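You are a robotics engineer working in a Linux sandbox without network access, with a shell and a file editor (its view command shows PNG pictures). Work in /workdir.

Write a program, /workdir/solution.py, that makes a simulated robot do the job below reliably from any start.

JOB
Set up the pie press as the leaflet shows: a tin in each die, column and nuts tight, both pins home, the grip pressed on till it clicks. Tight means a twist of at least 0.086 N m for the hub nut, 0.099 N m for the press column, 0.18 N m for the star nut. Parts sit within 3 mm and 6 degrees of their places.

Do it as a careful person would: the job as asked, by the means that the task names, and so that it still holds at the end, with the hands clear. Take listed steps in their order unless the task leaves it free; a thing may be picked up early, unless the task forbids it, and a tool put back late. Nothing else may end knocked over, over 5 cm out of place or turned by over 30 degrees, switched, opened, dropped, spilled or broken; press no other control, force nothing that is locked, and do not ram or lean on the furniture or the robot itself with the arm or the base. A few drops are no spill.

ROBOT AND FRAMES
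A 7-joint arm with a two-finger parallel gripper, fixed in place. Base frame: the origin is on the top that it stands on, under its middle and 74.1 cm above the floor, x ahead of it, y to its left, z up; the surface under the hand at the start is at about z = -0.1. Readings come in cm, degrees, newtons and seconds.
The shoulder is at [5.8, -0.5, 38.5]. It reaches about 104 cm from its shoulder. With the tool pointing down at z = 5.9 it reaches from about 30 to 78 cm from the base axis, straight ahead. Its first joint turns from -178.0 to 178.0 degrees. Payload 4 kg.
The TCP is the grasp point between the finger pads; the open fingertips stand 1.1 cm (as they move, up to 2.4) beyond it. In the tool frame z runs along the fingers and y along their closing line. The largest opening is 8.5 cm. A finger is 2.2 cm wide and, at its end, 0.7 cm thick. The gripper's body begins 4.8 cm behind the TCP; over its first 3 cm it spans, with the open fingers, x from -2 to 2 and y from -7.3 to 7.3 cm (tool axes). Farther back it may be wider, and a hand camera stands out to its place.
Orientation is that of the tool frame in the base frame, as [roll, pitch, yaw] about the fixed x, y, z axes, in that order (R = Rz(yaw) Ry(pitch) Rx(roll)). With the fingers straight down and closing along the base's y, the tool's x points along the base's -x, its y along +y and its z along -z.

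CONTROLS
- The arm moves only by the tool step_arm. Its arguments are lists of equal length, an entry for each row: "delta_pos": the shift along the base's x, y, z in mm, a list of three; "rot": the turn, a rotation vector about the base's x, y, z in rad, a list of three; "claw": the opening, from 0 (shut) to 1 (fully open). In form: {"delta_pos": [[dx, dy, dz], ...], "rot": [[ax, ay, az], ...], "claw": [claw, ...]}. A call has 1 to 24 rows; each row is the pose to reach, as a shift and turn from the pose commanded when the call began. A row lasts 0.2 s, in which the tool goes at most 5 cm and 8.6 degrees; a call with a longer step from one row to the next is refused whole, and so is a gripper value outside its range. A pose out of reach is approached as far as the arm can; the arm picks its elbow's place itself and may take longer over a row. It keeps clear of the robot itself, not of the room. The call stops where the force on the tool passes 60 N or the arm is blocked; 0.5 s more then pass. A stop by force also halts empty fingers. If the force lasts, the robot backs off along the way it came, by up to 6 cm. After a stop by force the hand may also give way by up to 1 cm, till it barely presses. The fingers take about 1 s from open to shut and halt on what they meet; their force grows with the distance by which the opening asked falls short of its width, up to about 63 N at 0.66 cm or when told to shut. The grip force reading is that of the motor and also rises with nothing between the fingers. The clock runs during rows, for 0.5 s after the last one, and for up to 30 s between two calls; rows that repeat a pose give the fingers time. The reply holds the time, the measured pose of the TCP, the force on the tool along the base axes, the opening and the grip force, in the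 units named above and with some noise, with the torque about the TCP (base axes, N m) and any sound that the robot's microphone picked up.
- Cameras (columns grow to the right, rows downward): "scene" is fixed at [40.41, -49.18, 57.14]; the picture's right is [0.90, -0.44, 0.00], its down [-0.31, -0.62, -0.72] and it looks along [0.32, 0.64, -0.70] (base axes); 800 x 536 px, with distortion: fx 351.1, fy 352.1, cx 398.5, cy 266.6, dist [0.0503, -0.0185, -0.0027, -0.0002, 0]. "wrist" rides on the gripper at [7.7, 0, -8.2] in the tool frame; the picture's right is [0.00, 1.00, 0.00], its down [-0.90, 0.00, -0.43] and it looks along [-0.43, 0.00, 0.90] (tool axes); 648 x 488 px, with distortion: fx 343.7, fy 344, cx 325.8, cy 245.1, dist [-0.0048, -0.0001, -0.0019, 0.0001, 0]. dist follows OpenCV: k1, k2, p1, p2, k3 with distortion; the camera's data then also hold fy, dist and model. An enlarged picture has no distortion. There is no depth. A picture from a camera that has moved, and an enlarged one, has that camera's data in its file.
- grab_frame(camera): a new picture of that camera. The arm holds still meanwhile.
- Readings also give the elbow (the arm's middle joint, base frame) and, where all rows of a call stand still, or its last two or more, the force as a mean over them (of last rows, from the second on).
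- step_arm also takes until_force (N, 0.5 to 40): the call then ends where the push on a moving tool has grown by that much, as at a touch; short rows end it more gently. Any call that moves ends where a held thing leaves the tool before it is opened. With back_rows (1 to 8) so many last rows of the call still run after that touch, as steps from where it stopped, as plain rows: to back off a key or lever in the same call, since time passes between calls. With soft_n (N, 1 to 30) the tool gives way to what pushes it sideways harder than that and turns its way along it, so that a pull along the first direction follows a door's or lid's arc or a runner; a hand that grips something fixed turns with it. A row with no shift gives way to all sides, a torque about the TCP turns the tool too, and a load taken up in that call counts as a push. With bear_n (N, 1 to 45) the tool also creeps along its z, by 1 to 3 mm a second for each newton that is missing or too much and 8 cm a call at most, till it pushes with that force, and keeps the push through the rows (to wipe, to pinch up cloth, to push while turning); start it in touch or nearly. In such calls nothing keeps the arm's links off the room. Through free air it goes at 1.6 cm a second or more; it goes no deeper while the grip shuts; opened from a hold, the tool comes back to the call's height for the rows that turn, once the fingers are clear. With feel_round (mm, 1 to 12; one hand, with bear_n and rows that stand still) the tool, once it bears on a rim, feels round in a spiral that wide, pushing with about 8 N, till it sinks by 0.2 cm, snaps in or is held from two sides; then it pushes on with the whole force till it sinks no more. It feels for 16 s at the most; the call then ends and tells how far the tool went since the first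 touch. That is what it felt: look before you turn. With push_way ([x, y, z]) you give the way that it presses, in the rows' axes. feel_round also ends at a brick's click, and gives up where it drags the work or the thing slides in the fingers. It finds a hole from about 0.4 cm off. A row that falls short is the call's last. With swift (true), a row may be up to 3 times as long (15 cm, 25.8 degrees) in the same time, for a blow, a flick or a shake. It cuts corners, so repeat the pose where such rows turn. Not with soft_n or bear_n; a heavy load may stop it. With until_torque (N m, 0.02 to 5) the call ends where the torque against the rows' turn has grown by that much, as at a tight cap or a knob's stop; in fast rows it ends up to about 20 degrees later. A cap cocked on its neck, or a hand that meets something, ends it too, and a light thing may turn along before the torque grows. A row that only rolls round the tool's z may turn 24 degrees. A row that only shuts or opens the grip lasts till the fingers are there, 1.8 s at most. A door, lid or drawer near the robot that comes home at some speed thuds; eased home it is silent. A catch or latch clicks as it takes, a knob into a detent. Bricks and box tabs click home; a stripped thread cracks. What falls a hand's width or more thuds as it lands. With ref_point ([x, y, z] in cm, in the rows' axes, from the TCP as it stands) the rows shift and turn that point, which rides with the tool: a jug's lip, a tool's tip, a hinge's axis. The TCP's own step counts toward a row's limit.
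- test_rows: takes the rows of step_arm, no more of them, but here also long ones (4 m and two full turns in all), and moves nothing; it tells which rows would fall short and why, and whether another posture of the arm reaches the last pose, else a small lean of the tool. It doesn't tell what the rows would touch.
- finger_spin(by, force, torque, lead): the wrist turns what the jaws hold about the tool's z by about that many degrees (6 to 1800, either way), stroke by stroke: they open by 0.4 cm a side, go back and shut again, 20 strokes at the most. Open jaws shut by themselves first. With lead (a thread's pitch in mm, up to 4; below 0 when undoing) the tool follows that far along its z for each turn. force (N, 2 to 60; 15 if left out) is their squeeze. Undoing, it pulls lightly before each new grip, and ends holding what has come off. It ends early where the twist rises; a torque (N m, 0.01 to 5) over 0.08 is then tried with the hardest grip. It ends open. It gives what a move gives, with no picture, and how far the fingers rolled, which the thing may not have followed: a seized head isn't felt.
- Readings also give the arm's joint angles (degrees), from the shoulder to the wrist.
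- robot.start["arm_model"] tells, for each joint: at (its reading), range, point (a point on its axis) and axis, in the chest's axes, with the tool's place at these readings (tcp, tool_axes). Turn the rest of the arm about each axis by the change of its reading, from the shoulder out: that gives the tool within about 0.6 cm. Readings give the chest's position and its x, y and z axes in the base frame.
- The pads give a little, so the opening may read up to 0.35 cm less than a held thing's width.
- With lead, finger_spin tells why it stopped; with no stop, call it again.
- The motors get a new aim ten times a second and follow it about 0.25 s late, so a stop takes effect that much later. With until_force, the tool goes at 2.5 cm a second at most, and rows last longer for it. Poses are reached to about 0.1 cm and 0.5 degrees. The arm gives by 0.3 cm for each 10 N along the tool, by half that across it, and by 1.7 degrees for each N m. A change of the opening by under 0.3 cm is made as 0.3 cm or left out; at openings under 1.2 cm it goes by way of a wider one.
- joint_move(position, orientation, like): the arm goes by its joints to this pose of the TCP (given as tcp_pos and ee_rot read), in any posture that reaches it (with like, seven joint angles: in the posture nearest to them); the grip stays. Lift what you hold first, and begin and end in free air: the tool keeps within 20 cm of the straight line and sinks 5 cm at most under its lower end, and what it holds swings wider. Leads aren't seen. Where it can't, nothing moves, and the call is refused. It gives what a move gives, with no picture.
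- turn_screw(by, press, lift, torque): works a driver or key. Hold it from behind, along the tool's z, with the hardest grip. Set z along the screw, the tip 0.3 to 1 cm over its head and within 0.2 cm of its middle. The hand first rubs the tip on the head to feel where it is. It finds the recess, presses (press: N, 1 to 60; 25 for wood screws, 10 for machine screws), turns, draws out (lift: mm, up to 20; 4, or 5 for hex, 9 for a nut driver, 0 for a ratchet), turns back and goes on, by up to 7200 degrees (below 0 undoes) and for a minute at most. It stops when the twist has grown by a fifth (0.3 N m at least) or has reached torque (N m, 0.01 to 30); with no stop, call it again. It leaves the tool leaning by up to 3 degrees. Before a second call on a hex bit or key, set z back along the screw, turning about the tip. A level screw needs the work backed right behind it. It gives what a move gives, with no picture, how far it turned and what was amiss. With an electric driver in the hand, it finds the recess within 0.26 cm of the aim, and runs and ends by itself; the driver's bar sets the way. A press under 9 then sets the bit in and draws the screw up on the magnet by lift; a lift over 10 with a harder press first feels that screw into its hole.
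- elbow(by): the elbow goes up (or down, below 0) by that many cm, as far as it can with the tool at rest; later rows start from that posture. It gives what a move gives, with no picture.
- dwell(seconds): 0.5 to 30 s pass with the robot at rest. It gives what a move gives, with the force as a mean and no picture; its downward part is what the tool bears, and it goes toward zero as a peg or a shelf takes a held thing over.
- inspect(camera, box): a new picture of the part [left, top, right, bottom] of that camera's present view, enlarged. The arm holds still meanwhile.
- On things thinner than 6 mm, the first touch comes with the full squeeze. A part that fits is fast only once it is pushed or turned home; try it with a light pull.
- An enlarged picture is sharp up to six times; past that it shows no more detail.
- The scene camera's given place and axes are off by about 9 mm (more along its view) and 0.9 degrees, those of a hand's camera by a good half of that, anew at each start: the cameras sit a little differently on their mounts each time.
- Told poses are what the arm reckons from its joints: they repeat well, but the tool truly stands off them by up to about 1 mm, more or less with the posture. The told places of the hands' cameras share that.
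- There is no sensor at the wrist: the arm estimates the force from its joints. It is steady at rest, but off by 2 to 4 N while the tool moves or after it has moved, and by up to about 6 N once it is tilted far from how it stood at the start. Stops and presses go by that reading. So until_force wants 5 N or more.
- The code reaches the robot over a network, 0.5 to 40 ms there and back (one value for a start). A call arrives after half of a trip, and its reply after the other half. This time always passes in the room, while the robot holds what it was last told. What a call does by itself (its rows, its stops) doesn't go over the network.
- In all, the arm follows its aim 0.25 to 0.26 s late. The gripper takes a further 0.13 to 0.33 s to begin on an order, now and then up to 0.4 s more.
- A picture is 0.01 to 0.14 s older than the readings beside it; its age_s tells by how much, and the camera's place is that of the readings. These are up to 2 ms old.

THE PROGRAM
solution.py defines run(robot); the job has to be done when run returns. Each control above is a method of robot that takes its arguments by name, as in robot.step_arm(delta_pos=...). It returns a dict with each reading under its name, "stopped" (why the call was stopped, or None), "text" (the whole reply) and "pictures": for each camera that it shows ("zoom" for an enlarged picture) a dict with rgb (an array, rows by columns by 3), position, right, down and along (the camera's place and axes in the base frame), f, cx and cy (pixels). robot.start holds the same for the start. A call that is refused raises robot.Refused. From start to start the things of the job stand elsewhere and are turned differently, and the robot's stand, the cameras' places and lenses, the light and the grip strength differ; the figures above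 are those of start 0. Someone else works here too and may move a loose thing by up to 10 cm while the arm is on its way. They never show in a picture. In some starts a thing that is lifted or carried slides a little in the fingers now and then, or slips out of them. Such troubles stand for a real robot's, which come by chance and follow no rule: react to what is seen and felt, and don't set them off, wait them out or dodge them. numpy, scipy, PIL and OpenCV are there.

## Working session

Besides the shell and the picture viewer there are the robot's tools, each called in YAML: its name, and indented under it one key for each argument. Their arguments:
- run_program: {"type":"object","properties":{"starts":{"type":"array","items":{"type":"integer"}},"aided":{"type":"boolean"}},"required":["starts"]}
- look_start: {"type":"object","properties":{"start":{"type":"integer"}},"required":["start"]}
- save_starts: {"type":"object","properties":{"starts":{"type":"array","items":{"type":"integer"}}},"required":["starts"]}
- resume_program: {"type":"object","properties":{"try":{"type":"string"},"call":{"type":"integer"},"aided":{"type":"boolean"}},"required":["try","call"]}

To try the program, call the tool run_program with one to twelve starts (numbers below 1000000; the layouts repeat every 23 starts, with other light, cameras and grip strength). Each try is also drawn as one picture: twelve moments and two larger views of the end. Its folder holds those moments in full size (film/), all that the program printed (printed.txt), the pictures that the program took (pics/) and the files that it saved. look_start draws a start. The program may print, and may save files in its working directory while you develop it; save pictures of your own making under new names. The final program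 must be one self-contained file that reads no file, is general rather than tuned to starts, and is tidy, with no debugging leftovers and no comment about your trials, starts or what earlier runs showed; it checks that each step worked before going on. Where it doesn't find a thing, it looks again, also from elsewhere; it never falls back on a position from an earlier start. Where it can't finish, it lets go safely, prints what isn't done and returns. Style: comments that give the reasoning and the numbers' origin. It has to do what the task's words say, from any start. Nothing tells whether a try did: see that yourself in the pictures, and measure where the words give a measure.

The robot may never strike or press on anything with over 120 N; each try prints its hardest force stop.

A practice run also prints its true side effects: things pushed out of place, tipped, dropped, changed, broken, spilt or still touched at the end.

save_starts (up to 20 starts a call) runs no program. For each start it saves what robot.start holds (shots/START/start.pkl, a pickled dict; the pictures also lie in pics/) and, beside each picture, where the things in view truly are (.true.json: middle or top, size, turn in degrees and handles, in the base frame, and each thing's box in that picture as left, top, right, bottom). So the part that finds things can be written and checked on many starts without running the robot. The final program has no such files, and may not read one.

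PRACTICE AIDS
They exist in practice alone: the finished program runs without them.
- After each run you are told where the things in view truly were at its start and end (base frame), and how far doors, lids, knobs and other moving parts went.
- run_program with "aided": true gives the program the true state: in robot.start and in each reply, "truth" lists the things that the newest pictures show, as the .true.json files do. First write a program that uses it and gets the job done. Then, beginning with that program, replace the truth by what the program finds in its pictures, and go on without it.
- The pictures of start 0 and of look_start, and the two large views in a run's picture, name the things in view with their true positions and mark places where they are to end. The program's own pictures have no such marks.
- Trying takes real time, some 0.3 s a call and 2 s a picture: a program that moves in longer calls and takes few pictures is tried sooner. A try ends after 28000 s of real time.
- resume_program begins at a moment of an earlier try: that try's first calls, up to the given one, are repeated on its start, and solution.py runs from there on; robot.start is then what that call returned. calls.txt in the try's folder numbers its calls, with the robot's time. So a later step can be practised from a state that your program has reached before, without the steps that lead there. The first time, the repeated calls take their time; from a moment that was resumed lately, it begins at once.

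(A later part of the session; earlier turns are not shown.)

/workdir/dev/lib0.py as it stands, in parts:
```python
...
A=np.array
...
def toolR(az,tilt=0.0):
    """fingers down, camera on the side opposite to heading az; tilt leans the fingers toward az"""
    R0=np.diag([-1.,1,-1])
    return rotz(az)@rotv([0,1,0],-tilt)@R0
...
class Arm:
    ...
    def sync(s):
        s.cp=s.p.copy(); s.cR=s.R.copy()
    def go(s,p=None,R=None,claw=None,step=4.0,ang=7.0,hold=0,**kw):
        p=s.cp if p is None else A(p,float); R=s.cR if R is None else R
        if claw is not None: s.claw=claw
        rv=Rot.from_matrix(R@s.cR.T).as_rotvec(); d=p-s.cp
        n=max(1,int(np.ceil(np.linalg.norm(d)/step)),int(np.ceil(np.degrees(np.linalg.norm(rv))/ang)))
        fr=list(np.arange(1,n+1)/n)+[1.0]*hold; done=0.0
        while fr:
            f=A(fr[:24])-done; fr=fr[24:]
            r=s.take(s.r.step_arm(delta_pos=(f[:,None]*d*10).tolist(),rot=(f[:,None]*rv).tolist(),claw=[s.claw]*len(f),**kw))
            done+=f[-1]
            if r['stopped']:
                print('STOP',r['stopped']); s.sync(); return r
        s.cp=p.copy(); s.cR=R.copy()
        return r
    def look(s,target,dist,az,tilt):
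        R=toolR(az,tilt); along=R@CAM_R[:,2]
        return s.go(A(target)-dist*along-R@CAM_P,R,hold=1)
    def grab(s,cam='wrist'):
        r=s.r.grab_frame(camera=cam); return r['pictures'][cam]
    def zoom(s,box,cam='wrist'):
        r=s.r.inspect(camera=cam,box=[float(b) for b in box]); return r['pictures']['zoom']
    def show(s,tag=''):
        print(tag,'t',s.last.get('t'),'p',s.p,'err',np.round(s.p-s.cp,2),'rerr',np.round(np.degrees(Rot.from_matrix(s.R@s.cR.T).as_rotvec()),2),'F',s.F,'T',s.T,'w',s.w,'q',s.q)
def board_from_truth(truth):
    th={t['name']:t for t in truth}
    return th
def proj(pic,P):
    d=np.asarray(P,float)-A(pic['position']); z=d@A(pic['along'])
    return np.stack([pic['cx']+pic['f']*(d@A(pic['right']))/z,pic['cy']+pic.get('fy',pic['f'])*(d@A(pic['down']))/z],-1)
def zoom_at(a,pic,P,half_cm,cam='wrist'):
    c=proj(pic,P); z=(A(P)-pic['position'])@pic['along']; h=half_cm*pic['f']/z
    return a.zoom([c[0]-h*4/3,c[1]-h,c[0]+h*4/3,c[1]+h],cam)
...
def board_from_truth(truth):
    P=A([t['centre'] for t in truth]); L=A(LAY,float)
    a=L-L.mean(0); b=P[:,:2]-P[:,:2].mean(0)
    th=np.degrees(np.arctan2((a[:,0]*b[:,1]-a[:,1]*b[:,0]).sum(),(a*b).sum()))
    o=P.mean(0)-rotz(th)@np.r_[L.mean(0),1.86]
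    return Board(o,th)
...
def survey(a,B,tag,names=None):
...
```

View /workdir/tmp/v.png

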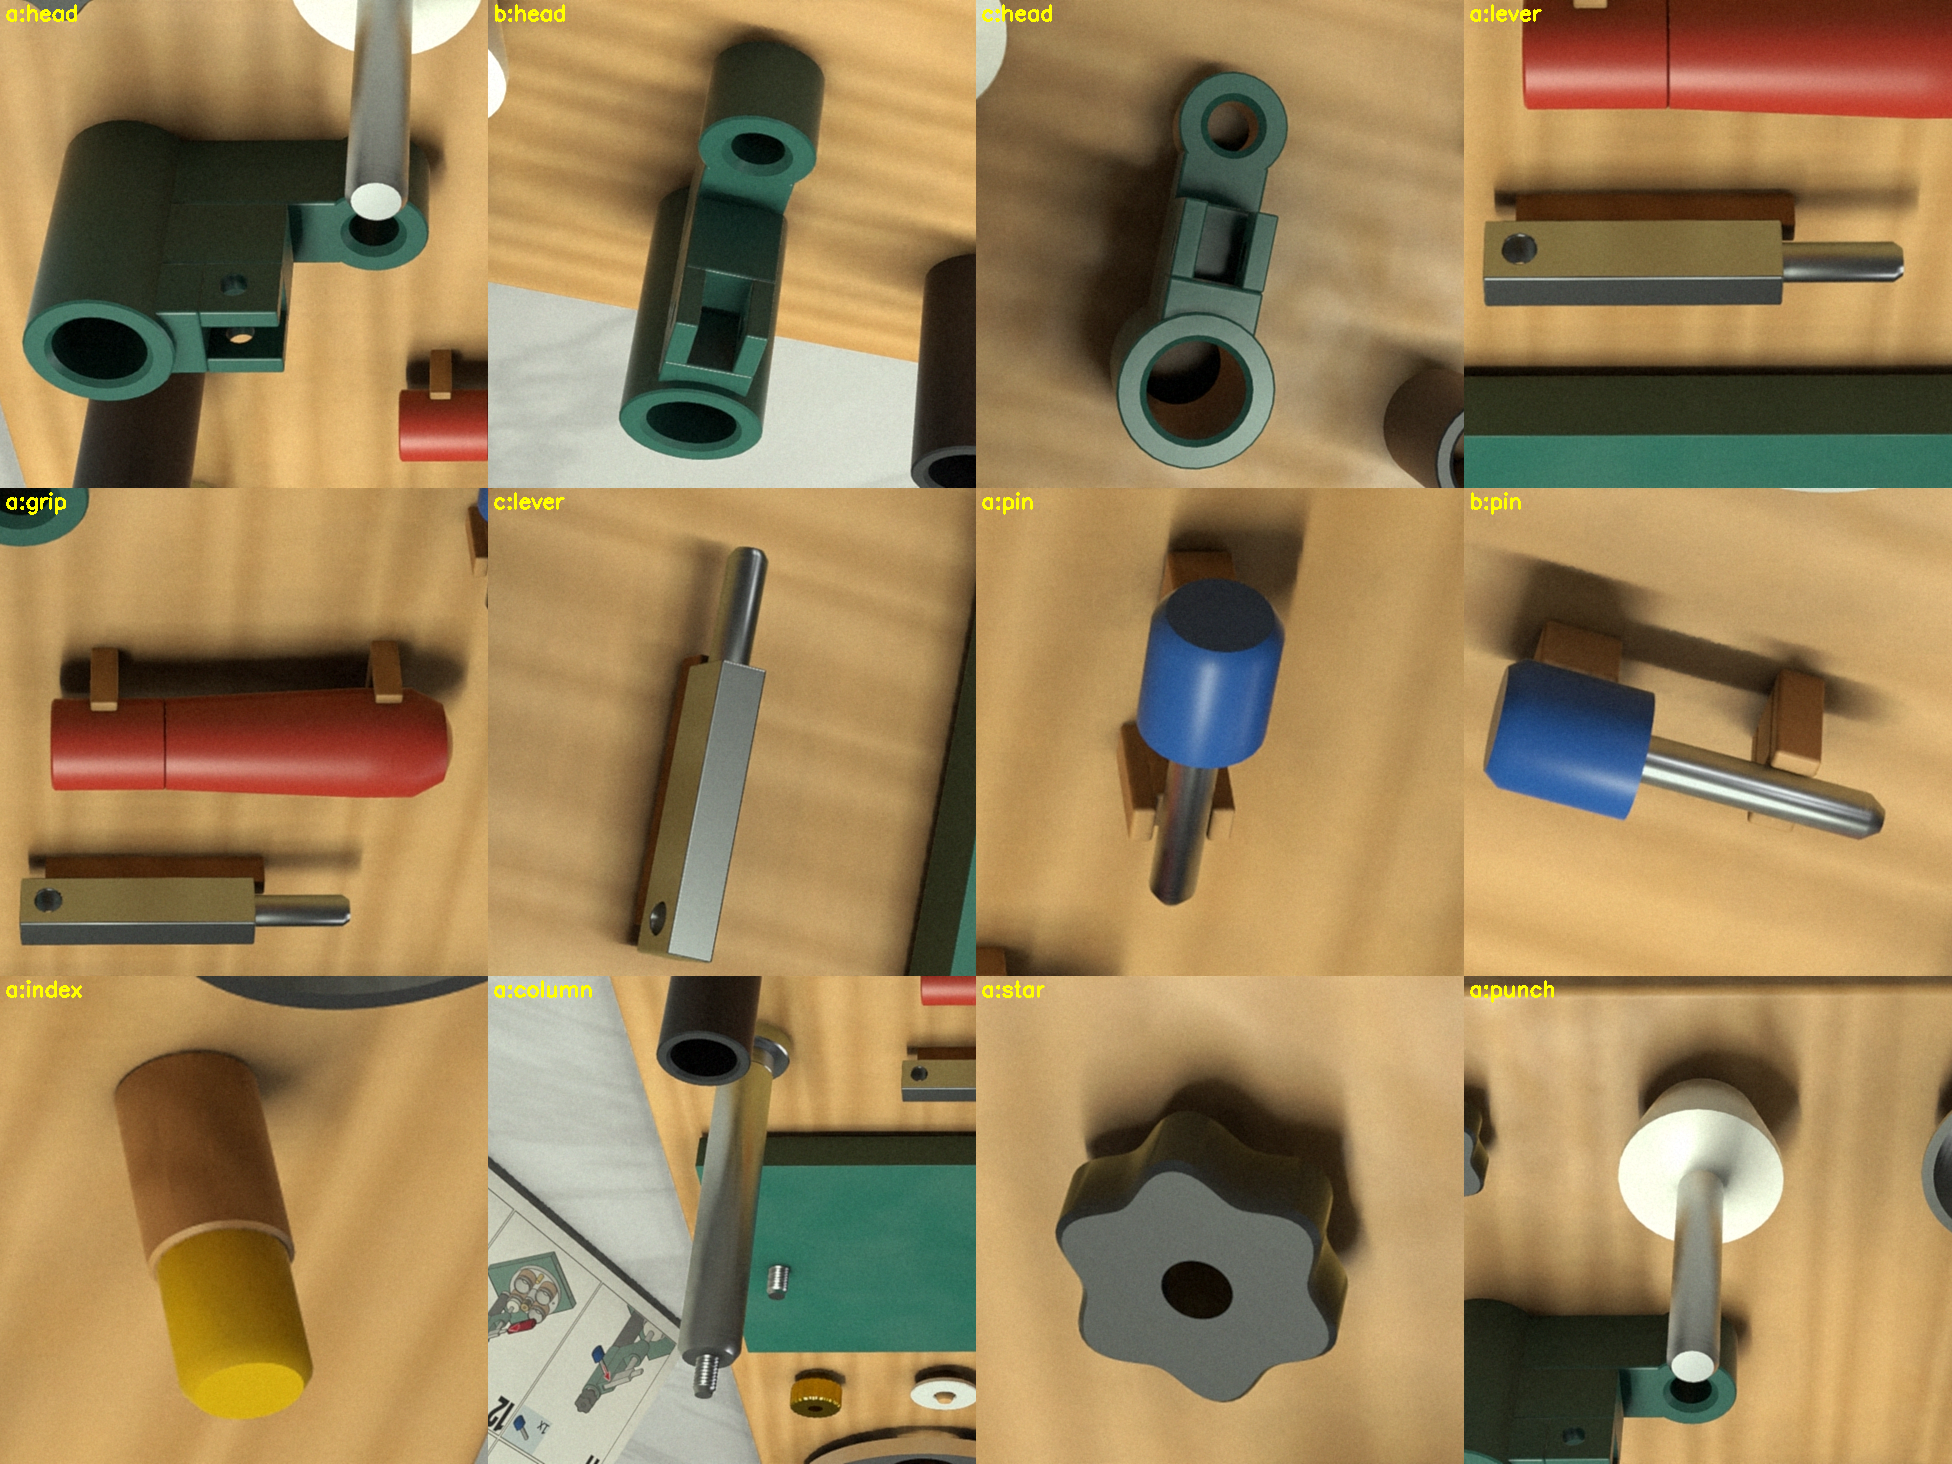

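```bash
cd /workdir; python3 - <<'E'
s=open('dev/lib0.py').read()
s=s.replace("""        s.cp=p.copy(); s.cR=R.copy()
        return r""","""        s.cp=p.copy(); s.cR=R.copy()
        if np.linalg.norm(s.p-p)>0.4 or Rot.from_matrix(R@s.R.T).magnitude()>0.02:
            print('SHORT',r['text'][:300]); s.sync()
        return r""")
s=s.replace("box=[float(b) for b in box]","box=[float(b) for b in np.clip(box,0,[648,488,648,488] if cam=='wrist' else [800,536,800,536])]")
open('dev/lib0.py','w').write(s)
E
cat > dev/e2.py <<'E'
def run(robot):
    a=Arm(robot); B=board_from_truth(robot.start['truth']); print(B.o,B.yaw)
    y=B.yaw-360
    r=robot.test_rows(delta_pos=[[200,0,0],[400,0,0]],rot=[[0,0,0]]*2,claw=[1,1]); print(r)
    a.go([50,10,35])
    left=['index','tin','sleeve','punch','head','lever','pin','column','grip','star']
    right=['washer','turntable','die','spindle','stud','bush','hubnut']
    def plate(tag):
        p=a.grab(); out={'full':p}
        for i,(u,v) in enumerate([(9.5,14.3),(-9.5,14.3),(9.5,-9.3),(-9.5,-9.3)]):
            c=proj(p,B(u,v,1.2))
            if 30<c[0]<618 and 25<c[1]<420: out[f'c{i}']=zoom_at(a,p,B(u,v,1.2),5)
        pickle.dump((out,a.p,a.R),open(f'sv_{tag}p.pkl','wb'))
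    a.look(B(26,3,3),36,y+180,-25); a.show(); survey(a,B,'g',left)
    a.look(B(27,4,3),40,y+270,25); a.show(); survey(a,B,'h',left)
    a.go([50,0,33],toolR(y+180))
    a.look(B(-12,3,2),42,y+180,32); a.show(); survey(a,B,'f',right); plate('f')
    a.look(B(-8,3,2),36,y+180,-10); a.show(); survey(a,B,'i',right); plate('i')
    a.look(B(-8,3,2),33,y+90,-10); a.show(); survey(a,B,'e',right); plate('e')
    a.look(B(-8,3,2),33,y+20,-25); a.show(); survey(a,B,'j',right); plate('j')
    a.look(B(24,3,3),42,y+10,12); a.show(); survey(a,B,'d',left)
    a.go([55,-12,24],toolR(-115),hold=2); a.show()
    for k in range(3):
        e=A([55,-12,24])-a.p; eR=toolR(-115)@a.R.T
        a.go(a.cp+e,eR@a.cR); a.show('corr')
    sc=robot.start['pictures']['scene']; out={}
    for c in [1,.6,.3,0]:
        a.go(claw=c); a.show(); out[f'w{c}']=a.grab(); out[f's{c}']=zoom_at(a,sc,a.p+[0,0,6],11,'scene')
    a.go(R=toolR(-205)); out['side']=zoom_at(a,sc,a.p+[0,0,6],11,'scene')
    pickle.dump((out,a.p,a.R),open(f'sv_hand.pkl','wb'))
E
cat dev/lib0.py dev/e2.py > solution.py
```

```text
(no output)
```

run_program:
  starts: [0]
  aided: true

```text
start 0: the program ran to its end; ended at 40 s after 107 calls; force stops 0; side effects: none; picture: runs/009_start0/film.png
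truly, at the start (base frame, cm): thrust washer middle [70.9, -26.1, 2.3], turned 130.0 degrees; turntable middle [79.7, -38.9, 3.9], turned 130.0 degrees; index pin middle [63.8, 7.9, 3.7], turned 130.0 degrees; pie die middle [97.7, -32.2, 2.7], turned 130.0 degrees; pie tin middle [47.7, 27.7, 2.5], turned 130.0 degrees; pie die middle [91.9, -25.4, 2.7], turned 130.0 degrees; pie tin middle [53.5, 20.8, 2.5], turned 130.0 degrees; pie die middle [86.1, -18.5, 2.7], turned 130.0 degrees; pie tin middle [59.4, 13.9, 2.5], turned 130.0 degrees; pie die middle [76.7, -19.8, 2.7], turned 130.0 degrees; pie tin middle [41.2, 22.2, 2.5], turned 130.0 degrees; column sleeve middle [39.0, 0.0, 4.5], turned 130.0 degrees; press punch middle [34.8, 16.7, 6.2], turned 130.0 degrees; press head middle [36.9, 8.0, 4.6], turned 130.0 degrees; press lever middle [52.2, 0.6, 2.9], turned 130.0 degrees; pivot pin middle [48.3, 15.4, 3.0], turned 20.0 degrees
truly, at the end (base frame, cm): thrust washer middle [70.9, -26.1, 2.3], turned 130.0 degrees; turntable middle [79.7, -38.9, 3.9], turned 130.0 degrees; index pin middle [63.8, 7.9, 3.7], turned 130.0 degrees; pie die middle [97.7, -32.2, 2.7], turned 130.0 degrees; pie tin middle [47.7, 27.7, 2.5], turned 130.0 degrees; pie die middle [91.9, -25.4, 2.7], turned 130.0 degrees; pie tin middle [53.5, 20.8, 2.5], turned 130.0 degrees; pie die middle [86.1, -18.5, 2.7], turned 130.0 degrees; pie tin middle [59.4, 13.9, 2.5], turned 130.0 degrees; pie die middle [76.7, -19.8, 2.7], turned 130.0 degrees; pie tin middle [41.2, 22.2, 2.5], turned 130.0 degrees; column sleeve middle [39.0, 0.0, 4.5], turned 130.0 degrees; press punch middle [34.8, 16.7, 6.2], turned 130.0 degrees; press head middle [36.9, 8.0, 4.6], turned 130.0 degrees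; press lever middle [52.2, 0.6, 2.9], turned 130.0 degrees; pivot pin middle [48.3, 15.4, 3.0], turned 20.0 degrees
47.3  55.8]
f ['full', 'washer', 'turntable', 'die', 'spindle', 'stud', 'bush', 'hubnut']
 t 15.7 p [ 63.96 -15.59  28.72] err [-0.03 -0.    0.06] rerr [ 0.14 -0.01  0.09] F [-0.5 -1.1  1.7] T [ 0.09 -0.09 -0.02] w 8.53 q [-33.9  61.4 -55.4  44.8  38.4  95.6 128.4]
i ['full', 'washer', 'die', 'spindle', 'stud', 'bush', 'hubnut']
 t 19.5 p [ 68.23 -16.53  25.8 ] err [-0.04 -0.01  0.03] rerr [ 0.13 -0.15  0.01] F [-0.1 -1.4  0.3] T [0.21 0.2  0.09] w 8.53 q [-35.1  54.4 -39.5  58.8  25.   68.9  43.4]
e ['full', 'washer', 'turntable', 'die', 'spindle', 'stud', 'bush', 'hubnut']
 t 22.9 p [ 63.48 -16.63  25.74] err [0.04 0.01 0.04] rerr [ 0.19 -0.22 -0.17] F [-1.3  0.7  1. ] T [ 0.11 -0.14  0.13] w 8.53 q [-17.3  33.4  -7.1  96.3  23.8  28.4 -36.7]
j ['full', 'washer', 'die', 'spindle', 'stud', 'hubnut']
 t 25.2 p [58.12 -4.26 31.32] err [-0.01 -0.    0.05] rerr [ 0.09 -0.2   0.26] F [-0.7 -1.9  0.8] T [ 0.12 -0.04 -0.05] w 8.53 q [-17.   42.  -17.4  65.1   4.4  83.8 -37.5]
d ['full', 'index', 'tin', 'sleeve', 'punch', 'head', 'lever', 'pin', 'column', 'grip', 'star']
 t 29.7 p [ 55.01 -12.01  23.99] err [ 0.01 -0.01 -0.01] rerr [-0.05  0.13 -0.1 ] F [-0.9 -0.8  2.3] T [ 0.09 -0.11  0.02] w 8.53 q [-37.6  42.7 -41.2  87.5  30.6  61.6  54. ]
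corr t 30.4 p [ 55.02 -12.01  24.01] err [ 0.03 -0.02  0.  ] rerr [-0.1   0.27 -0.2 ] F [-0.9 -0.8  2.3] T [ 0.1  -0.11  0.05] w 8.53 q [-37.6  42.7 -41.2  87.5  30.6  61.6  54. ]
corr t 31.1 p [ 55.02 -12.04  24.01] err [ 0.05 -0.06  0.01] rerr [ 0.31  0.19 -0.3 ] F [-1.2  0.   2.3] T [ 0.04 -0.15  0.03] w 8.53 q [-38.1  42.7 -41.4  87.6  30.3  61.3  54.4]
corr t 31.9 p [ 54.92 -11.95  24.01] err [-0.03 -0.01  0.02] rerr [-0.04 -0.09  0.1 ] F [-1.3 -1.4 -0.4] T [ 0.23 -0.15  0.02] w 8.53 q [-37.8  42.3 -41.3  88.3  30.9  60.8  54.1]
 t 32.6 p [ 54.94 -11.94  24.01] err [-0.01  0.    0.02] rerr [ 0.05 -0.13  0.1 ] F [-1.2 -1.4 -0.4] T [ 0.22 -0.15  0.  ] w 8.53 q [-37.7  42.3 -41.3  88.3  30.9  60.8  54.1]
 t 34.0 p [ 54.94 -11.94  24.  ] err [-0.01  0.    0.01] rerr [ 0.05 -0.13  0.1 ] F [-1.2 -1.4 -0.4] T [ 0.22 -0.15  0.02] w 5.12 q [-37.7  42.3 -41.3  88.3  30.9  60.8  54.1]
 t 35.4 p [ 54.94 -11.94  24.  ] err [-0.01  0.    0.01] rerr [ 0.05 -0.13  0.1 ] F [-1.2 -1.4 -0.3] T [ 0.22 -0.15  0.03] w 2.51 q [-37.7  42.3 -41.3  88.3  30.9  60.8  54.1]
 t 36.8 p [ 54.94 -11.94  24.01] err [-0.01  0.    0.02] rerr [ 0.05 -0.13  0.1 ] F [-1.2 -1.4 -0.3] T [ 0.22 -0.14  0.  ] w 0.0 q [-37.7  42.3 -41.3  88.3  30.9  60.8  54.1]
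```

```bash
cd /workdir; head -c 1500 runs/009_start0/printed.txt; python3 - <<'E'
import pickle,numpy as np,cv2
from PIL import Image
ims=[]
for a in 'f:washer f:turntable f:die f:spindle f:stud f:hubnut h:tin h:grip hand:s1 hand:side hand:w1 hand:w0'.split():
    t,n=a.split(':'); o=pickle.load(open(f'runs/009_start0/sv_{t}.pkl','rb'))[0]
    im=o[n]['rgb']; h,w=im.shape[:2]; im=cv2.resize(im[:,(w-h)//2:(w+h)//2],(440,440),interpolation=cv2.INTER_AREA); cv2.putText(im,a,(5,20),0,.7,(255,255,0),2); ims.append(im)
Image.fromarray(np.vstack([np.hstack(ims[i:i+4]) for i in range(0,len(ims),4)])).save('tmp/v.png')
E
```

```text
[ 63.35692141 -10.19272345   1.38375   ] 130.19383636007674
{'stopped': None, 'text': 'would fall short: row 2 (row 2: joint 4, 7 at its end (1 is at the shoulder); short by 18.9 cm and 0.0 degrees; no clear posture reaches the last pose from here)', 'would fall short': 'row 2 (row 2: joint 4, 7 at its end (1 is at the shoulder); short by 18.9 cm and 0.0 degrees; no clear posture reaches the last pose from here)', 'truth': [{'name': 'thrust washer', 'centre': [70.9, -26.1, 2.3], 'size': [4.0, 4.0, 0.3], 'yaw': 130.0, 'tilt': 0, 'foot_top_z': [2.2, 2.5]}, {'name': 'turntable', 'centre': [79.7, -38.9, 3.9], 'size': [17.0, 17.0, 3.5], 'yaw': 130.0, 'tilt': 0, 'foot_top_z': [2.2, 5.7]}, {'name': 'index pin', 'centre': [63.8, 7.9, 3.7], 'size': [1.6, 1.6, 4.2], 'yaw': 130.0, 'tilt': 0, 'foot_top_z': [1.6, 5.8]}, {'name': 'pie die', 'centre': [97.7, -32.2, 2.7], 'size': [5.9, 5.8, 2.7], 'yaw': 130.0, 'tilt': 0, 'foot_top_z': [1.4, 4.1]}, {'name': 'pie tin', 'centre': [47.7, 27.7, 2.5], 'size': [5.1, 4.8, 2.2], 'yaw': 130.0, 'tilt': 0, 'foot_top_z': [1.4, 3.6]}, {'name': 'pie die', 'centre': [91.9, -25.4, 2.7], 'size': [5.9, 5.8, 2.7], 'yaw': 130.0, 'tilt':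 0, 'foot_top_z': [1.4, 4.1]}, {'name': 'pie tin', 'centre': [53.5, 20.8, 2.5], 'size': [5.1, 4.8, 2.2], 'yaw': 130.0, 'tilt': 0, 'foot_top_z': [1.4, 3.6]}, {'name': 'pie die', 'centre': [86.1, -18.5, 2.7], 'size': [5.9, 5.8, 2.7], 'yaw': 130.0, 'tilt': 0, 'foot_top_z': [1.4, 4.1]}, {'name': 'pie tin', 'centre': [59.4, 13.9, 2.5],
```

View /workdir/tmp/v.png

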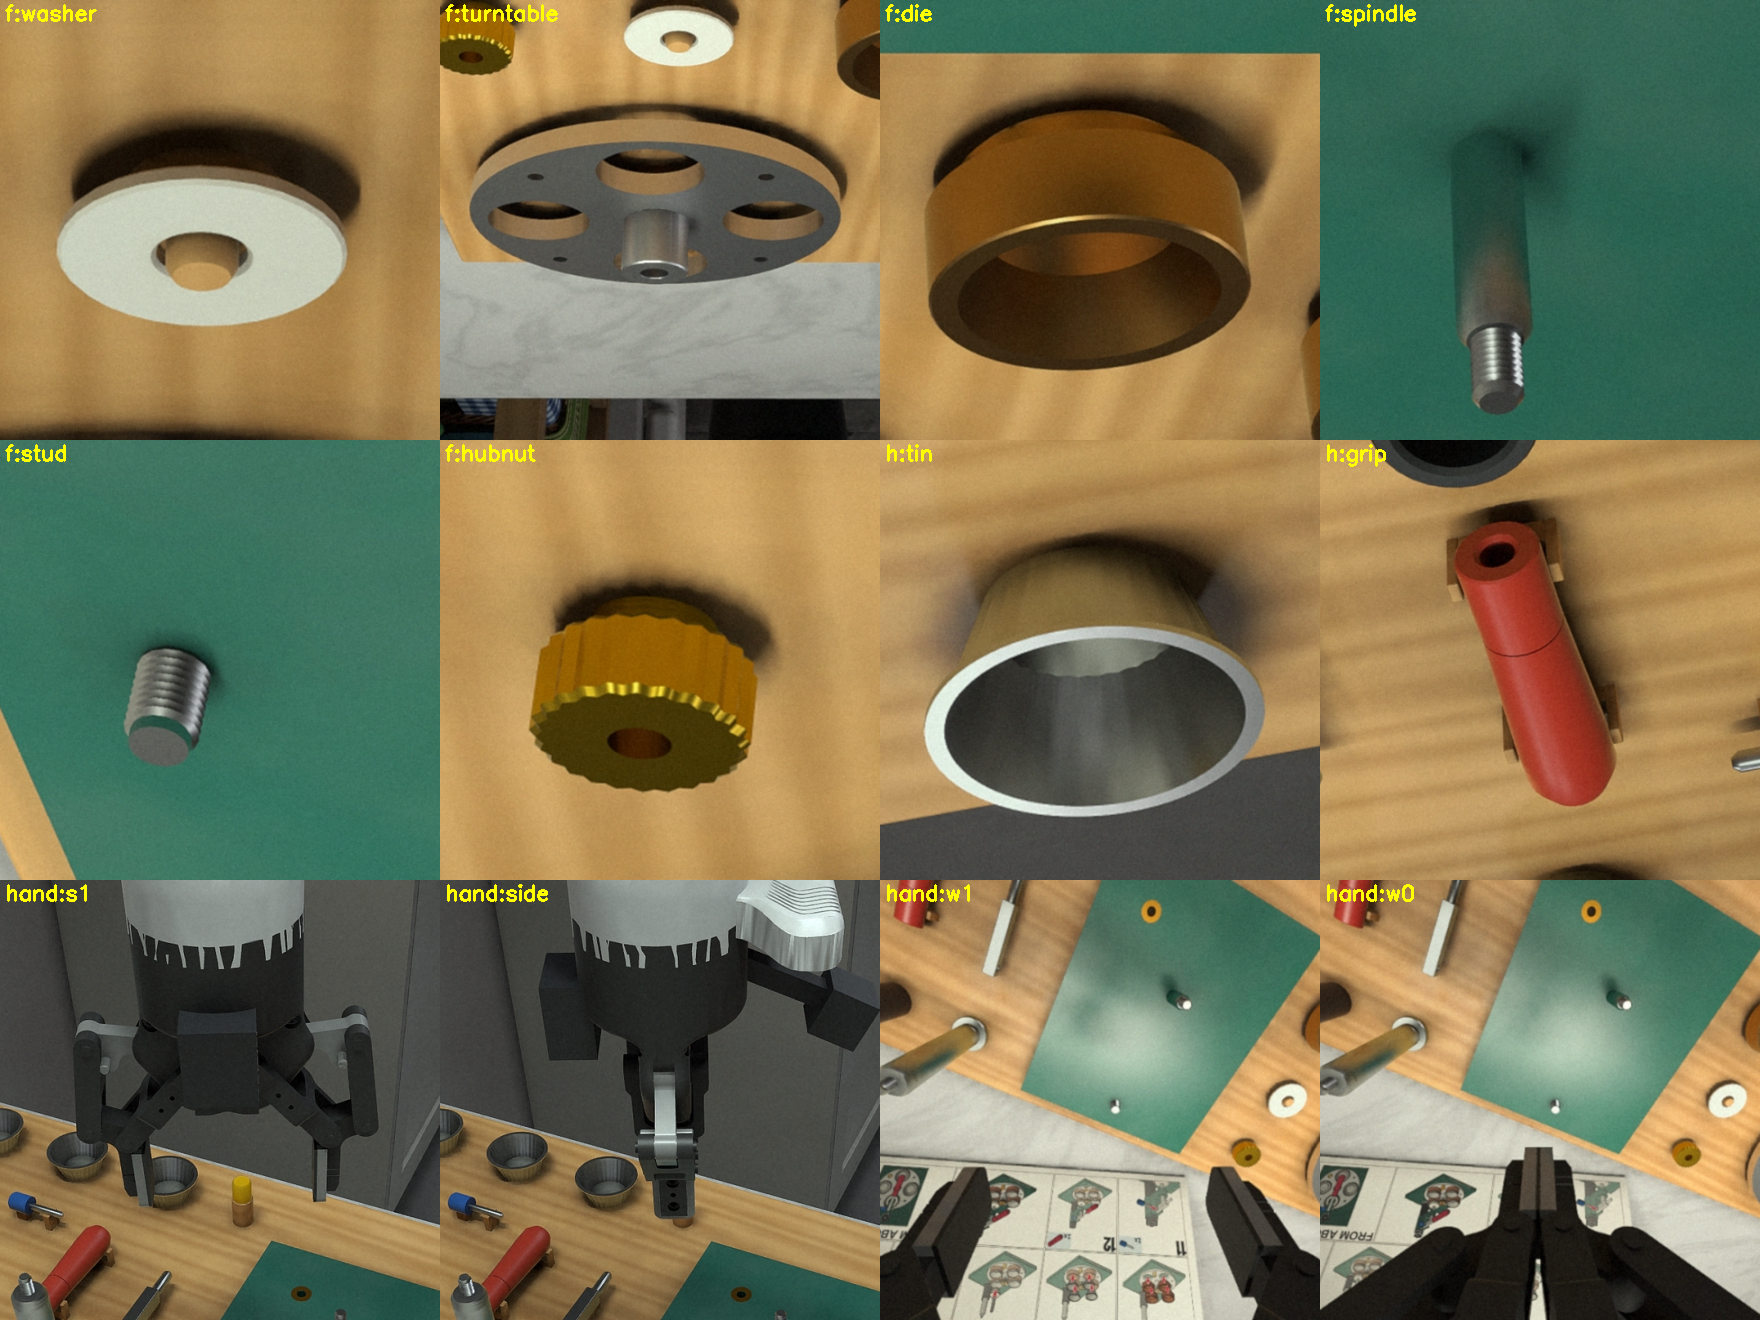

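```bash
cd /workdir; mkdir -p src; cat > src/10_base.py <<'E'
import cv2
import numpy as np
from scipy.spatial.transform import Rotation


# ---------------------------------------------------------------------------
# Poses. Lengths are in cm and angles in degrees; a pose is a 4 x 4 matrix.
# ---------------------------------------------------------------------------

X, Y, Z = np.eye(3)


def vec(*values):
    return np.array(values, float)


def norm(v):
    return float(np.linalg.norm(v))


def unit(v):
    return np.asarray(v, float) / max(norm(v), 1e-12)


def shift(*offset):
    """A pure shift, given as three numbers or as one vector."""
    pose = np.eye(4)
    pose[:3, 3] = offset if len(offset) == 3 else offset[0]
    return pose


def turn(rotvec):
    """A pure turn, given as its axis times its angle."""
    pose = np.eye(4)
    pose[:3, :3] = cv2.Rodrigues(np.radians(np.asarray(rotvec, float)))[0]
    return pose


def turn_about(point, rotvec):
    return shift(point) @ turn(rotvec) @ shift(-np.asarray(point, float))


def inv(pose):
    out = np.eye(4)
    out[:3, :3] = pose[:3, :3].T
    out[:3, 3] = -pose[:3, :3].T @ pose[:3, 3]
    return out


def apply(pose, points):
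    return np.asarray(points, float) @ pose[:3, :3].T + pose[:3, 3]


def place(pose):
    return pose[:3, 3].copy()


def turn_between(start, goal):
    """The turn (axis times angle, outer axes) that takes one pose's attitude to another's."""
    return Rotation.from_matrix(goal[:3, :3] @ start[:3, :3].T).as_rotvec(degrees=True)


def swing(start, goal):
    """The least turn that takes one direction to another."""
    axis = np.cross(start, goal)
    return unit(axis) * np.degrees(np.arctan2(norm(axis), np.dot(start, goal)))


def heading(v):
    return float(np.degrees(np.arctan2(v[1], v[0])))


def wrap(angle, period=360.0):
    return (angle + period / 2) % period - period / 2
E
cat > src/20_solids.py <<'E'


# ---------------------------------------------------------------------------
# Solids. Each gives the points of its edges as seen from an eye, with their
# tangents, and tells which points it hides from that eye.
# ---------------------------------------------------------------------------

SKIN = 0.012    # a sight line has to cut this deep into a solid to count as hidden


def line_points(a, b, gap):
    count = max(2, int(norm(b - a) / gap + 0.37))
    share = (np.arange(count)[:, None] + 0.5) / count
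    return a + share * (b - a), np.tile(unit(b - a), (count, 1))


def circle_points(radius, z, gap):
    count = max(16, int(2 * np.pi * radius / gap))
    angle = np.arange(count) * 2 * np.pi / count
    c, s = np.cos(angle), np.sin(angle)
    return np.c_[radius * c, radius * s, np.full(count, z)], np.c_[-s, c, np.zeros(count)]


class Lathe:
    """A turned solid. The profile lists (radius, height) anticlockwise: out along the bottom, up
    the outside, in along the top. Its corners listed in `soft` show no edge."""

    def __init__(self, profile, pose=np.eye(4), soft=()):
        self.profile, self.pose, self.soft = np.array(profile, float), pose, soft

    def edges(self, eye, gap):
        found = [circle_points(r, z, gap) for i, (r, z) in enumerate(self.profile)
                 if r > 0 and i not in self.soft]
        away, bearing = np.hypot(eye[0], eye[1]), np.arctan2(eye[1], eye[0])
        for (r0, z0), (r1, z1) in zip(self.profile, self.profile[1:]):
            if z1 - z0 < 0.25:
                continue
            # A cone's outline lies where its tangent plane passes through the eye.
            at_eye = r0 + (r1 - r0) * (eye[2] - z0) / (z1 - z0)
            if abs(at_eye) < away:
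                for side in (-1, 1):
                    angle = bearing + side * np.arccos(at_eye / away)
                    out = vec(np.cos(angle), np.sin(angle), 0)
                    found.append(line_points(r0 * out + z0 * Z, r1 * out + z1 * Z, gap))
        return found

    def hides(self, points, eye):
        ray = eye - points
        length = np.linalg.norm(ray, axis=1)
        ray /= length[:, None]
        (px, py, pz), (dx, dy, dz) = points.T, ray.T
        hidden = np.zeros(len(points), bool)
        for (r0, z0), (r1, z1) in zip(self.profile, np.roll(self.profile, -1, 0)):
            if abs(z1 - z0) < 1e-3:
                t = (z0 - pz) / np.where(abs(dz) < 1e-9, 1e-9, dz)
                r = np.hypot(px + t * dx, py + t * dy)
                hidden |= (t > 4 * SKIN) & (t < length) & (r > min(r0, r1)) & (r < max(r0, r1) - SKIN)
            elif max(r0, r1) > 0:
                slope = (r1 - r0) / (z1 - z0)
                r = r0 - SKIN * np.sign(z1 - z0) + slope * (pz - z0)
                a = dx ** 2 + dy ** 2 - (slope * dz) ** 2 + 1e-12
                b = px * dx + py * dy - r * slope * dz
                root = b ** 2 - a * (px ** 2 + py ** 2 - r ** 2)
                for side in (-1, 1):
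                    t = (side * np.sqrt(np.maximum(root, 0)) - b) / a
                    z = pz + t * dz
                    hidden |= (root > 0) & (t > 4 * SKIN) & (t < length) & (z > min(z0, z1)) & (z < max(z0, z1))
        return hidden


class Block:
    """A box between two corners; one that is not `sharp` only hides things."""

    def __init__(self, low, high, pose=np.eye(4), sharp=True):
        self.low, self.high = np.minimum(low, high).astype(float), np.maximum(low, high).astype(float)
        self.pose, self.sharp = pose, sharp

    def edges(self, eye, gap):
        found = []
        for axis in range(3) if self.sharp else ():
            for corner in ((0, 0, 0), (0, 0, 1), (0, 1, 0), (0, 1, 1)):
                a = np.where(np.roll(corner, axis), self.high, self.low)
                b = a.copy()
                b[axis] = self.high[axis]
                found.append(line_points(a, b, gap))
        return found

    def hides(self, points, eye):
        ray = eye - points + 1e-9
        a, b = (self.low + SKIN - points) / ray, (self.high - SKIN - points) / ray
        enter, leave = np.minimum(a, b).max(1), np.maximum(a, b).min(1)
        return (enter < leave) & (leave > 0) & (enter < 1)


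class Loop:
    """A closed line on a surface, such as a hole's mouth: a circle, or a wavy one with `lobes`."""

    def __init__(self, radius, pose, lobes=0, wave=0.0):
        self.radius, self.pose, self.lobes, self.wave = radius, pose, lobes, wave

    def edges(self, eye, gap):
        points = circle_points(self.radius, 0.0, gap)[0]
        angle = np.arctan2(points[:, 1], points[:, 0])
        points *= 1 + self.wave / self.radius * np.cos(self.lobes * angle)[:, None]
        tangents = np.roll(points, -1, 0) - np.roll(points, 1, 0)
        return [(points, tangents / np.linalg.norm(tangents, axis=1)[:, None])]

    def hides(self, points, eye):
        return np.zeros(len(points), bool)


def all_edges(shape, eye, gap):
    """Edge points and tangents of a shape (a list of solids), hidden or not, in its own frame."""
    points, tangents = [], []
    for solid in shape:
        for p, t in solid.edges(apply(inv(solid.pose), eye), gap):
            points.append(apply(solid.pose, p))
            tangents.append(t @ solid.pose[:3, :3].T)
    return np.vstack(points), np.vstack(tangents)


def hidden_by(bodies, points, eye):
    """Which of the points any of the bodies, pairs of shape and pose, hides from the eye."""
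    hidden = np.zeros(len(points), bool)
    for shape, pose in bodies:
        for solid in shape:
            back = inv(pose @ solid.pose)
            left = np.flatnonzero(~hidden)
            hidden[left] = solid.hides(apply(back, points[left]), apply(back, eye))
    return hidden
E
cat > dev/off.py <<'E'
# offline shape measurement
import pickle,glob,sys
exec(open('/workdir/src/10_base.py').read()); exec(open('/workdir/src/20_solids.py').read())
from PIL import Image
np.set_printoptions(precision=3,suppress=True,linewidth=160)
class V:
    def __init__(s,pic,tool,name=''):
        s.name=name; s.rgb=pic['rgb']; s.f=pic['f']; s.c=vec(pic['cx'],pic['cy']); s.tool=tool
        R=np.c_[pic['right'],pic['down'],pic['along']]; u,_,vt=np.linalg.svd(R)
        s.told=np.eye(4); s.told[:3,:3]=u@vt; s.told[:3,3]=pic['position']
        s.im=cv2.GaussianBlur(np.log(s.rgb.astype(np.float32)+40),(0,0),1.0)
    def px(s,pc): return s.c-0.5+s.f*pc[...,:2]/pc[...,2:]
def load(run,tag,name):
    o,p,R=pickle.load(open(f'/workdir/runs/{run}/sv_{tag}.pkl','rb'))
    T=np.eye(4); T[:3,:3]=R; T[:3,3]=p
    return V(o[name],T,tag+':'+name) if name in o else None
def views(name):
    out=[]
    for run,tags in (('008_start0','abc'),('009_start0',['g','h','f','i','e','j','d','fp','ip','ep','jp'])):
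        for t in tags:
            v=load(run,t,name)
            if v: out.append(v)
    return out
HAND=[Block((-1.5,s*3.9,-6),(1.5,s*6,1.5),sharp=False) for s in(-1,1)]+[Block((-2.2,-8,-9),(2.2,8,-1.8),sharp=False)]
def peaks(v,px,n,R,thr=0.02):
    t=np.c_[-n[:,1],n[:,0]]; d=np.arange(-R-1.5,R+2)
    prof=0
    for k in(-2,0,2):
        q=(px[:,None]+d[None,:,None]*n[:,None]+k*t[:,None]).astype(np.float32)
        prof=prof+cv2.remap(v.im,q[...,0],q[...,1],cv2.INTER_LINEAR,borderMode=cv2.BORDER_REPLICATE)/3
    g=np.linalg.norm(np.diff(prof,axis=1),axis=2); a,b,c=g[:,:-2],g[:,1:-1],g[:,2:]
    pk=(b>a)&(b>=c)&(b>thr)
    off=np.arange(-R,R+1)+0.5*(a-c)/np.minimum(a-2*b+c,-1e-9)
    return np.where(pk,off,0),np.where(pk,b/(b+0.05),0)
def solve(vs,model,x,free,mount,sched=(20,14,10,7,5,3,3,2,2,1.5,1.5),prior={},gapn=7):
    """model(x)->(shape,pose); x: dict; mount keys m0..m5 inside x"""
    x=dict(x)
    def M(x): return mount@shift(*[x.get(f'm{i}',0) for i in range(3)])@turn([x.get(f'm{i}',0) for i in range(3,6)])
    def C(v,x):
        t=v.name.split(':')[0][0]
        return shift(*[x.get(f'{t}_{i}',0) for i in range(3)])@v.told@M(x)
    def pr(v,x,gap):
        sh,P=model(x); cam=C(v,x); p,t=all_edges(sh,apply(inv(P),place(cam)),gap); W=inv(cam)@P
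        return v.px(apply(W,p)),p,t,W,sh,P,cam
    for sg in sched:
        JJ=[];RR=[];WW=[];info=[]
        for v in vs:
            sh,P=model(x); gap=gapn*norm(place(P)-place(v.told))/v.f
            px,p,t,W,sh,P,cam=pr(v,x,gap)
            tt=(v.px(apply(W,p+gap*t))-px); L=np.linalg.norm(tt,axis=1); tt/=L[:,None]; n=np.c_[tt[:,1],-tt[:,0]]
            h,w=v.rgb.shape[:2]
            ok=~hidden_by([(sh,P),(HAND,v.tool)],apply(P,p),place(cam))&(px>4).all(1)&(px<[w-5,h-5]).all(1)
            if ok.sum()<3: info.append((v,px[ok],np.zeros(ok.sum())));continue
            off,st=peaks(v,px[ok],n[ok],int(2.5*sg)+1)
            sc=st*np.exp(-0.5*(off/sg)**2); k=sc.argmax(1); i=np.arange(len(k)); r=off[i,k]; wt=sc[i,k]*np.minimum(1,L[ok]/gapn)
            J=np.zeros((ok.sum(),len(free)))
            for j,key in enumerate(free):
                if key[1:2]=='_' and key[0]!=v.name[0]: continue
                y=dict(x); y[key]=y.get(key,0)+1e-6; q=pr(v,y,gap)[0]
                if len(q)==len(px): J[:,j]=((q-px)*n).sum(1)[ok]/1e-6
            JJ.append(J);RR.append(r);WW.append(wt); info.append((v,px[ok],np.where(wt>0.02,abs(r),9)))
        J=np.vstack(JJ);r=np.hstack(RR);w=np.hstack(WW)
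        pw=np.array([10/prior[k]**2 if k in prior else 0 for k in free]); x0=np.array([x.get(k,0) for k in free])
        d=np.linalg.solve(J.T@(J*w[:,None])+np.diag(pw)+np.eye(len(free))*300,J.T@(w*r)-pw*x0)
        for k,e in zip(free,d): x[k]=x.get(k,0)+e
    print('rms',np.sqrt((w*r*r).sum()/w.sum()).round(2),' '.join(f'{v.name}={np.mean(e<1.5):.2f}' for v,_,e in info if len(e)))
    print({k:round(float(x[k]),3) for k in free if k[1:2]!='_'}, [round(float(x[k]),2) for k in free if k[1:2]=='_'])
    return x,info,M(x)
def draw(info,fn='/workdir/tmp/v.png',cols=4,size=440):
    ims=[]
    for v,px,e in info:
        im=v.rgb.copy()
        for q,k in zip(px,e): cv2.circle(im,(int(round(q[0]*8)),int(round(q[1]*8))),9,(0,255,0) if k<1.5 else (255,0,255),-1,cv2.LINE_AA,3)
        h,w=im.shape[:2]
        if len(px):
            c=(px.min(0)+px.max(0))/2; s=min(max(np.ptp(px,axis=0))*1.1+20,w)
        else: c=vec(w/2,h/2); s=w
        k=size/s; im=cv2.warpAffine(im,np.array([[k,0,size/2-k*c[0]],[0,k,size/2-k*c[1]]]),(size,size))
        cv2.putText(im,v.name,(5,20),0,.6,(255,255,0),2); ims.append(im)
    while len(ims)%cols: ims.append(ims[0]*0)
    Image.fromarray(np.vstack([np.hstack(ims[i:i+cols]) for i in range(0,len(ims),cols)])).save(fn)
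E
cat > dev/o1.py <<'E'
exec(open('/workdir/dev/off.py').read())
vs=sum([views(n) for n in ['c0','c1','c2','c3','spindle','stud','bush']],[])
vs=[v for v in vs if v.name[0] in 'fiej']
def model(x):
    g=lambda k:x[k]
    P=shift(g('x'),g('y'),g('z'))@turn(Z*g('yaw'))
    sh=[Block((-g('hw'),g('v0'),1.2-g('th')),(g('hw'),g('v1'),1.2)),
        Loop(g('rb'),shift(g('b'),-g('b'),1.2)),Loop(g('rh'),shift(g('b'),-g('b'),1.2))]
    if x['posts']: sh+=[Lathe([(0,1.2),(g('rs'),1.2),(g('rs'),g('zs')),(.39,g('zs2')),(.39,g('zt')-.12),(g('rt'),g('zt')),(0,g('zt'))]),
        Lathe([(0,1.2),(g('rc'),1.2),(g('rc'),g('zc')-.12),(g('rct'),g('zc')),(0,g('zc'))],shift(0,g('vc'),0))]
    return sh,P
x=dict(x=63.36,y=-10.19,z=1.38,yaw=130.19,hw=9.5,v0=-9.5,v1=14.5,th=1.2,rb=.7,rh=.33,b=4.95,rs=.6,zs=5,zs2=5.2,zt=6.4,rt=.28,rc=.5,zc=2.6,rct=.38,vc=11.9,posts=0)
m=[f'm{i}' for i in range(6)]
c=[v for v in vs if ':c' in v.name]
x,info,M=solve(c,model,x,['x','y','yaw']+m,np.eye(4),sched=(40,30,20,20,14,10,7,5))
x,info,M=solve(c,model,x,['x','y','z','yaw','hw','v1','th','rb','rh']+m,np.eye(4),sched=(7,5,3,3,2))
x['posts']=1
x,info,M=solve(vs,model,x,['rs','zs','zs2','zt','rt','rc','zc','rct','vc','rb','rh','b'],np.eye(4))
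pv=[f'{t}_{i}' for t in 'fiej' for i in range(3)]
x,info,M=solve(vs,model,x,['x','y','z','yaw','hw','v0','v1','th','rs','zs','zs2','zt','rt','rc','zc','rct','vc','rb','rh','b']+m+pv,np.eye(4),sched=(5,3,3,2,2,1.5),prior={k:.04 for k in pv})
pickle.dump((x,M),open('/workdir/tmp/cal0.pkl','wb'))
draw([i for i in info if i[0].name in ('f:spindle','f:stud','f:bush','fp:c0','e:spindle','e:stud','j:spindle','ep:c2')])
E
time python3 dev/o1.py
```

```text
rms 2.72 fp:c0=0.17 ip:c0=0.89 fp:c1=0.23 ip:c1=0.00 ep:c1=1.00 jp:c1=0.59 fp:c2=0.21 ip:c2=0.68 ep:c2=0.35 jp:c2=0.33 fp:c3=0.35 ip:c3=0.23 ep:c3=0.42 jp:c3=0.40
{'x': 62.782, 'y': -10.644, 'yaw': 131.057, 'm0': 0.115, 'm1': 0.083, 'm2': 0.228, 'm3': 0.722, 'm4': 0.173, 'm5': -0.752} []
rms 1.01 fp:c0=0.52 ip:c0=1.00 fp:c1=0.52 ip:c1=0.99 ep:c1=1.00 jp:c1=0.81 fp:c2=0.26 ip:c2=0.90 ep:c2=0.92 fp:c3=0.95 ip:c3=0.86 ep:c3=1.00 jp:c3=0.44
{'x': 62.813, 'y': -10.505, 'z': 1.759, 'yaw': 130.92, 'hw': 9.567, 'v1': 14.668, 'th': 1.804, 'rb': 0.804, 'rh': 0.401, 'm0': 0.05, 'm1': 0.029, 'm2': -0.476, 'm3': 0.498, 'm4': 0.255, 'm5': -0.589} []
rms 1.0 fp:c0=0.52 ip:c0=1.00 fp:c1=0.51 ip:c1=1.00 ep:c1=1.00 jp:c1=0.99 fp:c2=0.28 ip:c2=0.91 ep:c2=0.92 fp:c3=0.97 ip:c3=1.00 ep:c3=1.00 jp:c3=0.43 f:spindle=0.33 i:spindle=0.36 e:spindle=0.28 j:spindle=0.35 f:stud=0.65 i:stud=0.75 e:stud=0.51 j:stud=0.00 f:bush=0.10 i:bush=0.72 e:bush=0.16
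{'rs': 0.548, 'zs': 5.389, 'zs2': 5.237, 'zt': 6.373, 'rt': 0.354, 'rc': 0.428, 'zc': 2.831, 'rct': 0.44, 'vc': 11.9, 'rb': 0.807, 'rh': 0.372, 'b': 4.945} []
rms 0.71 fp:c0=0.85 ip:c0=0.95 fp:c1=0.98 ip:c1=1.00 ep:c1=0.85 jp:c1=1.00 fp:c2=0.85 ip:c2=1.00 ep:c2=0.81 fp:c3=1.00 ip:c3=1.00 ep:c3=0.98 jp:c3=1.00 f:spindle=0.54 i:spindle=0.43 e:spindle=0.57 j:spindle=0.41 f:stud=0.80 i:stud=0.73 e:stud=0.58 j:stud=1.00 f:bush=0.98 i:bush=0.99 e:bush=1.00
{'x': 62.915, 'y': -10.554, 'z': 1.986, 'yaw': 130.262, 'hw': 9.461, 'v0': -9.442, 'v1': 14.487, 'th': 2.16, 'rs': 0.556, 'zs': 5.189, 'zs2': 5.057, 'zt': 6.149, 'rt': 0.375, 'rc': 0.457, 'zc': 2.619, 'rct': 0.407, 'vc': 11.817, 'rb': 0.796, 'rh': 0.364, 'b': 4.917, 'm0': 0.143, 'm1': -0.083, 'm2': -0.37, 'm3': 0.22, 'm4': 0.097, 'm5': 0.097} [-0.03, -0.02, 0.01, 0.02, 0.02, -0.01, 0.01, 0.0, 0.01, -0.0, 0.0, -0.01]
real	0m10.285s
user	0m10.789s
sys	0m0.280s
```

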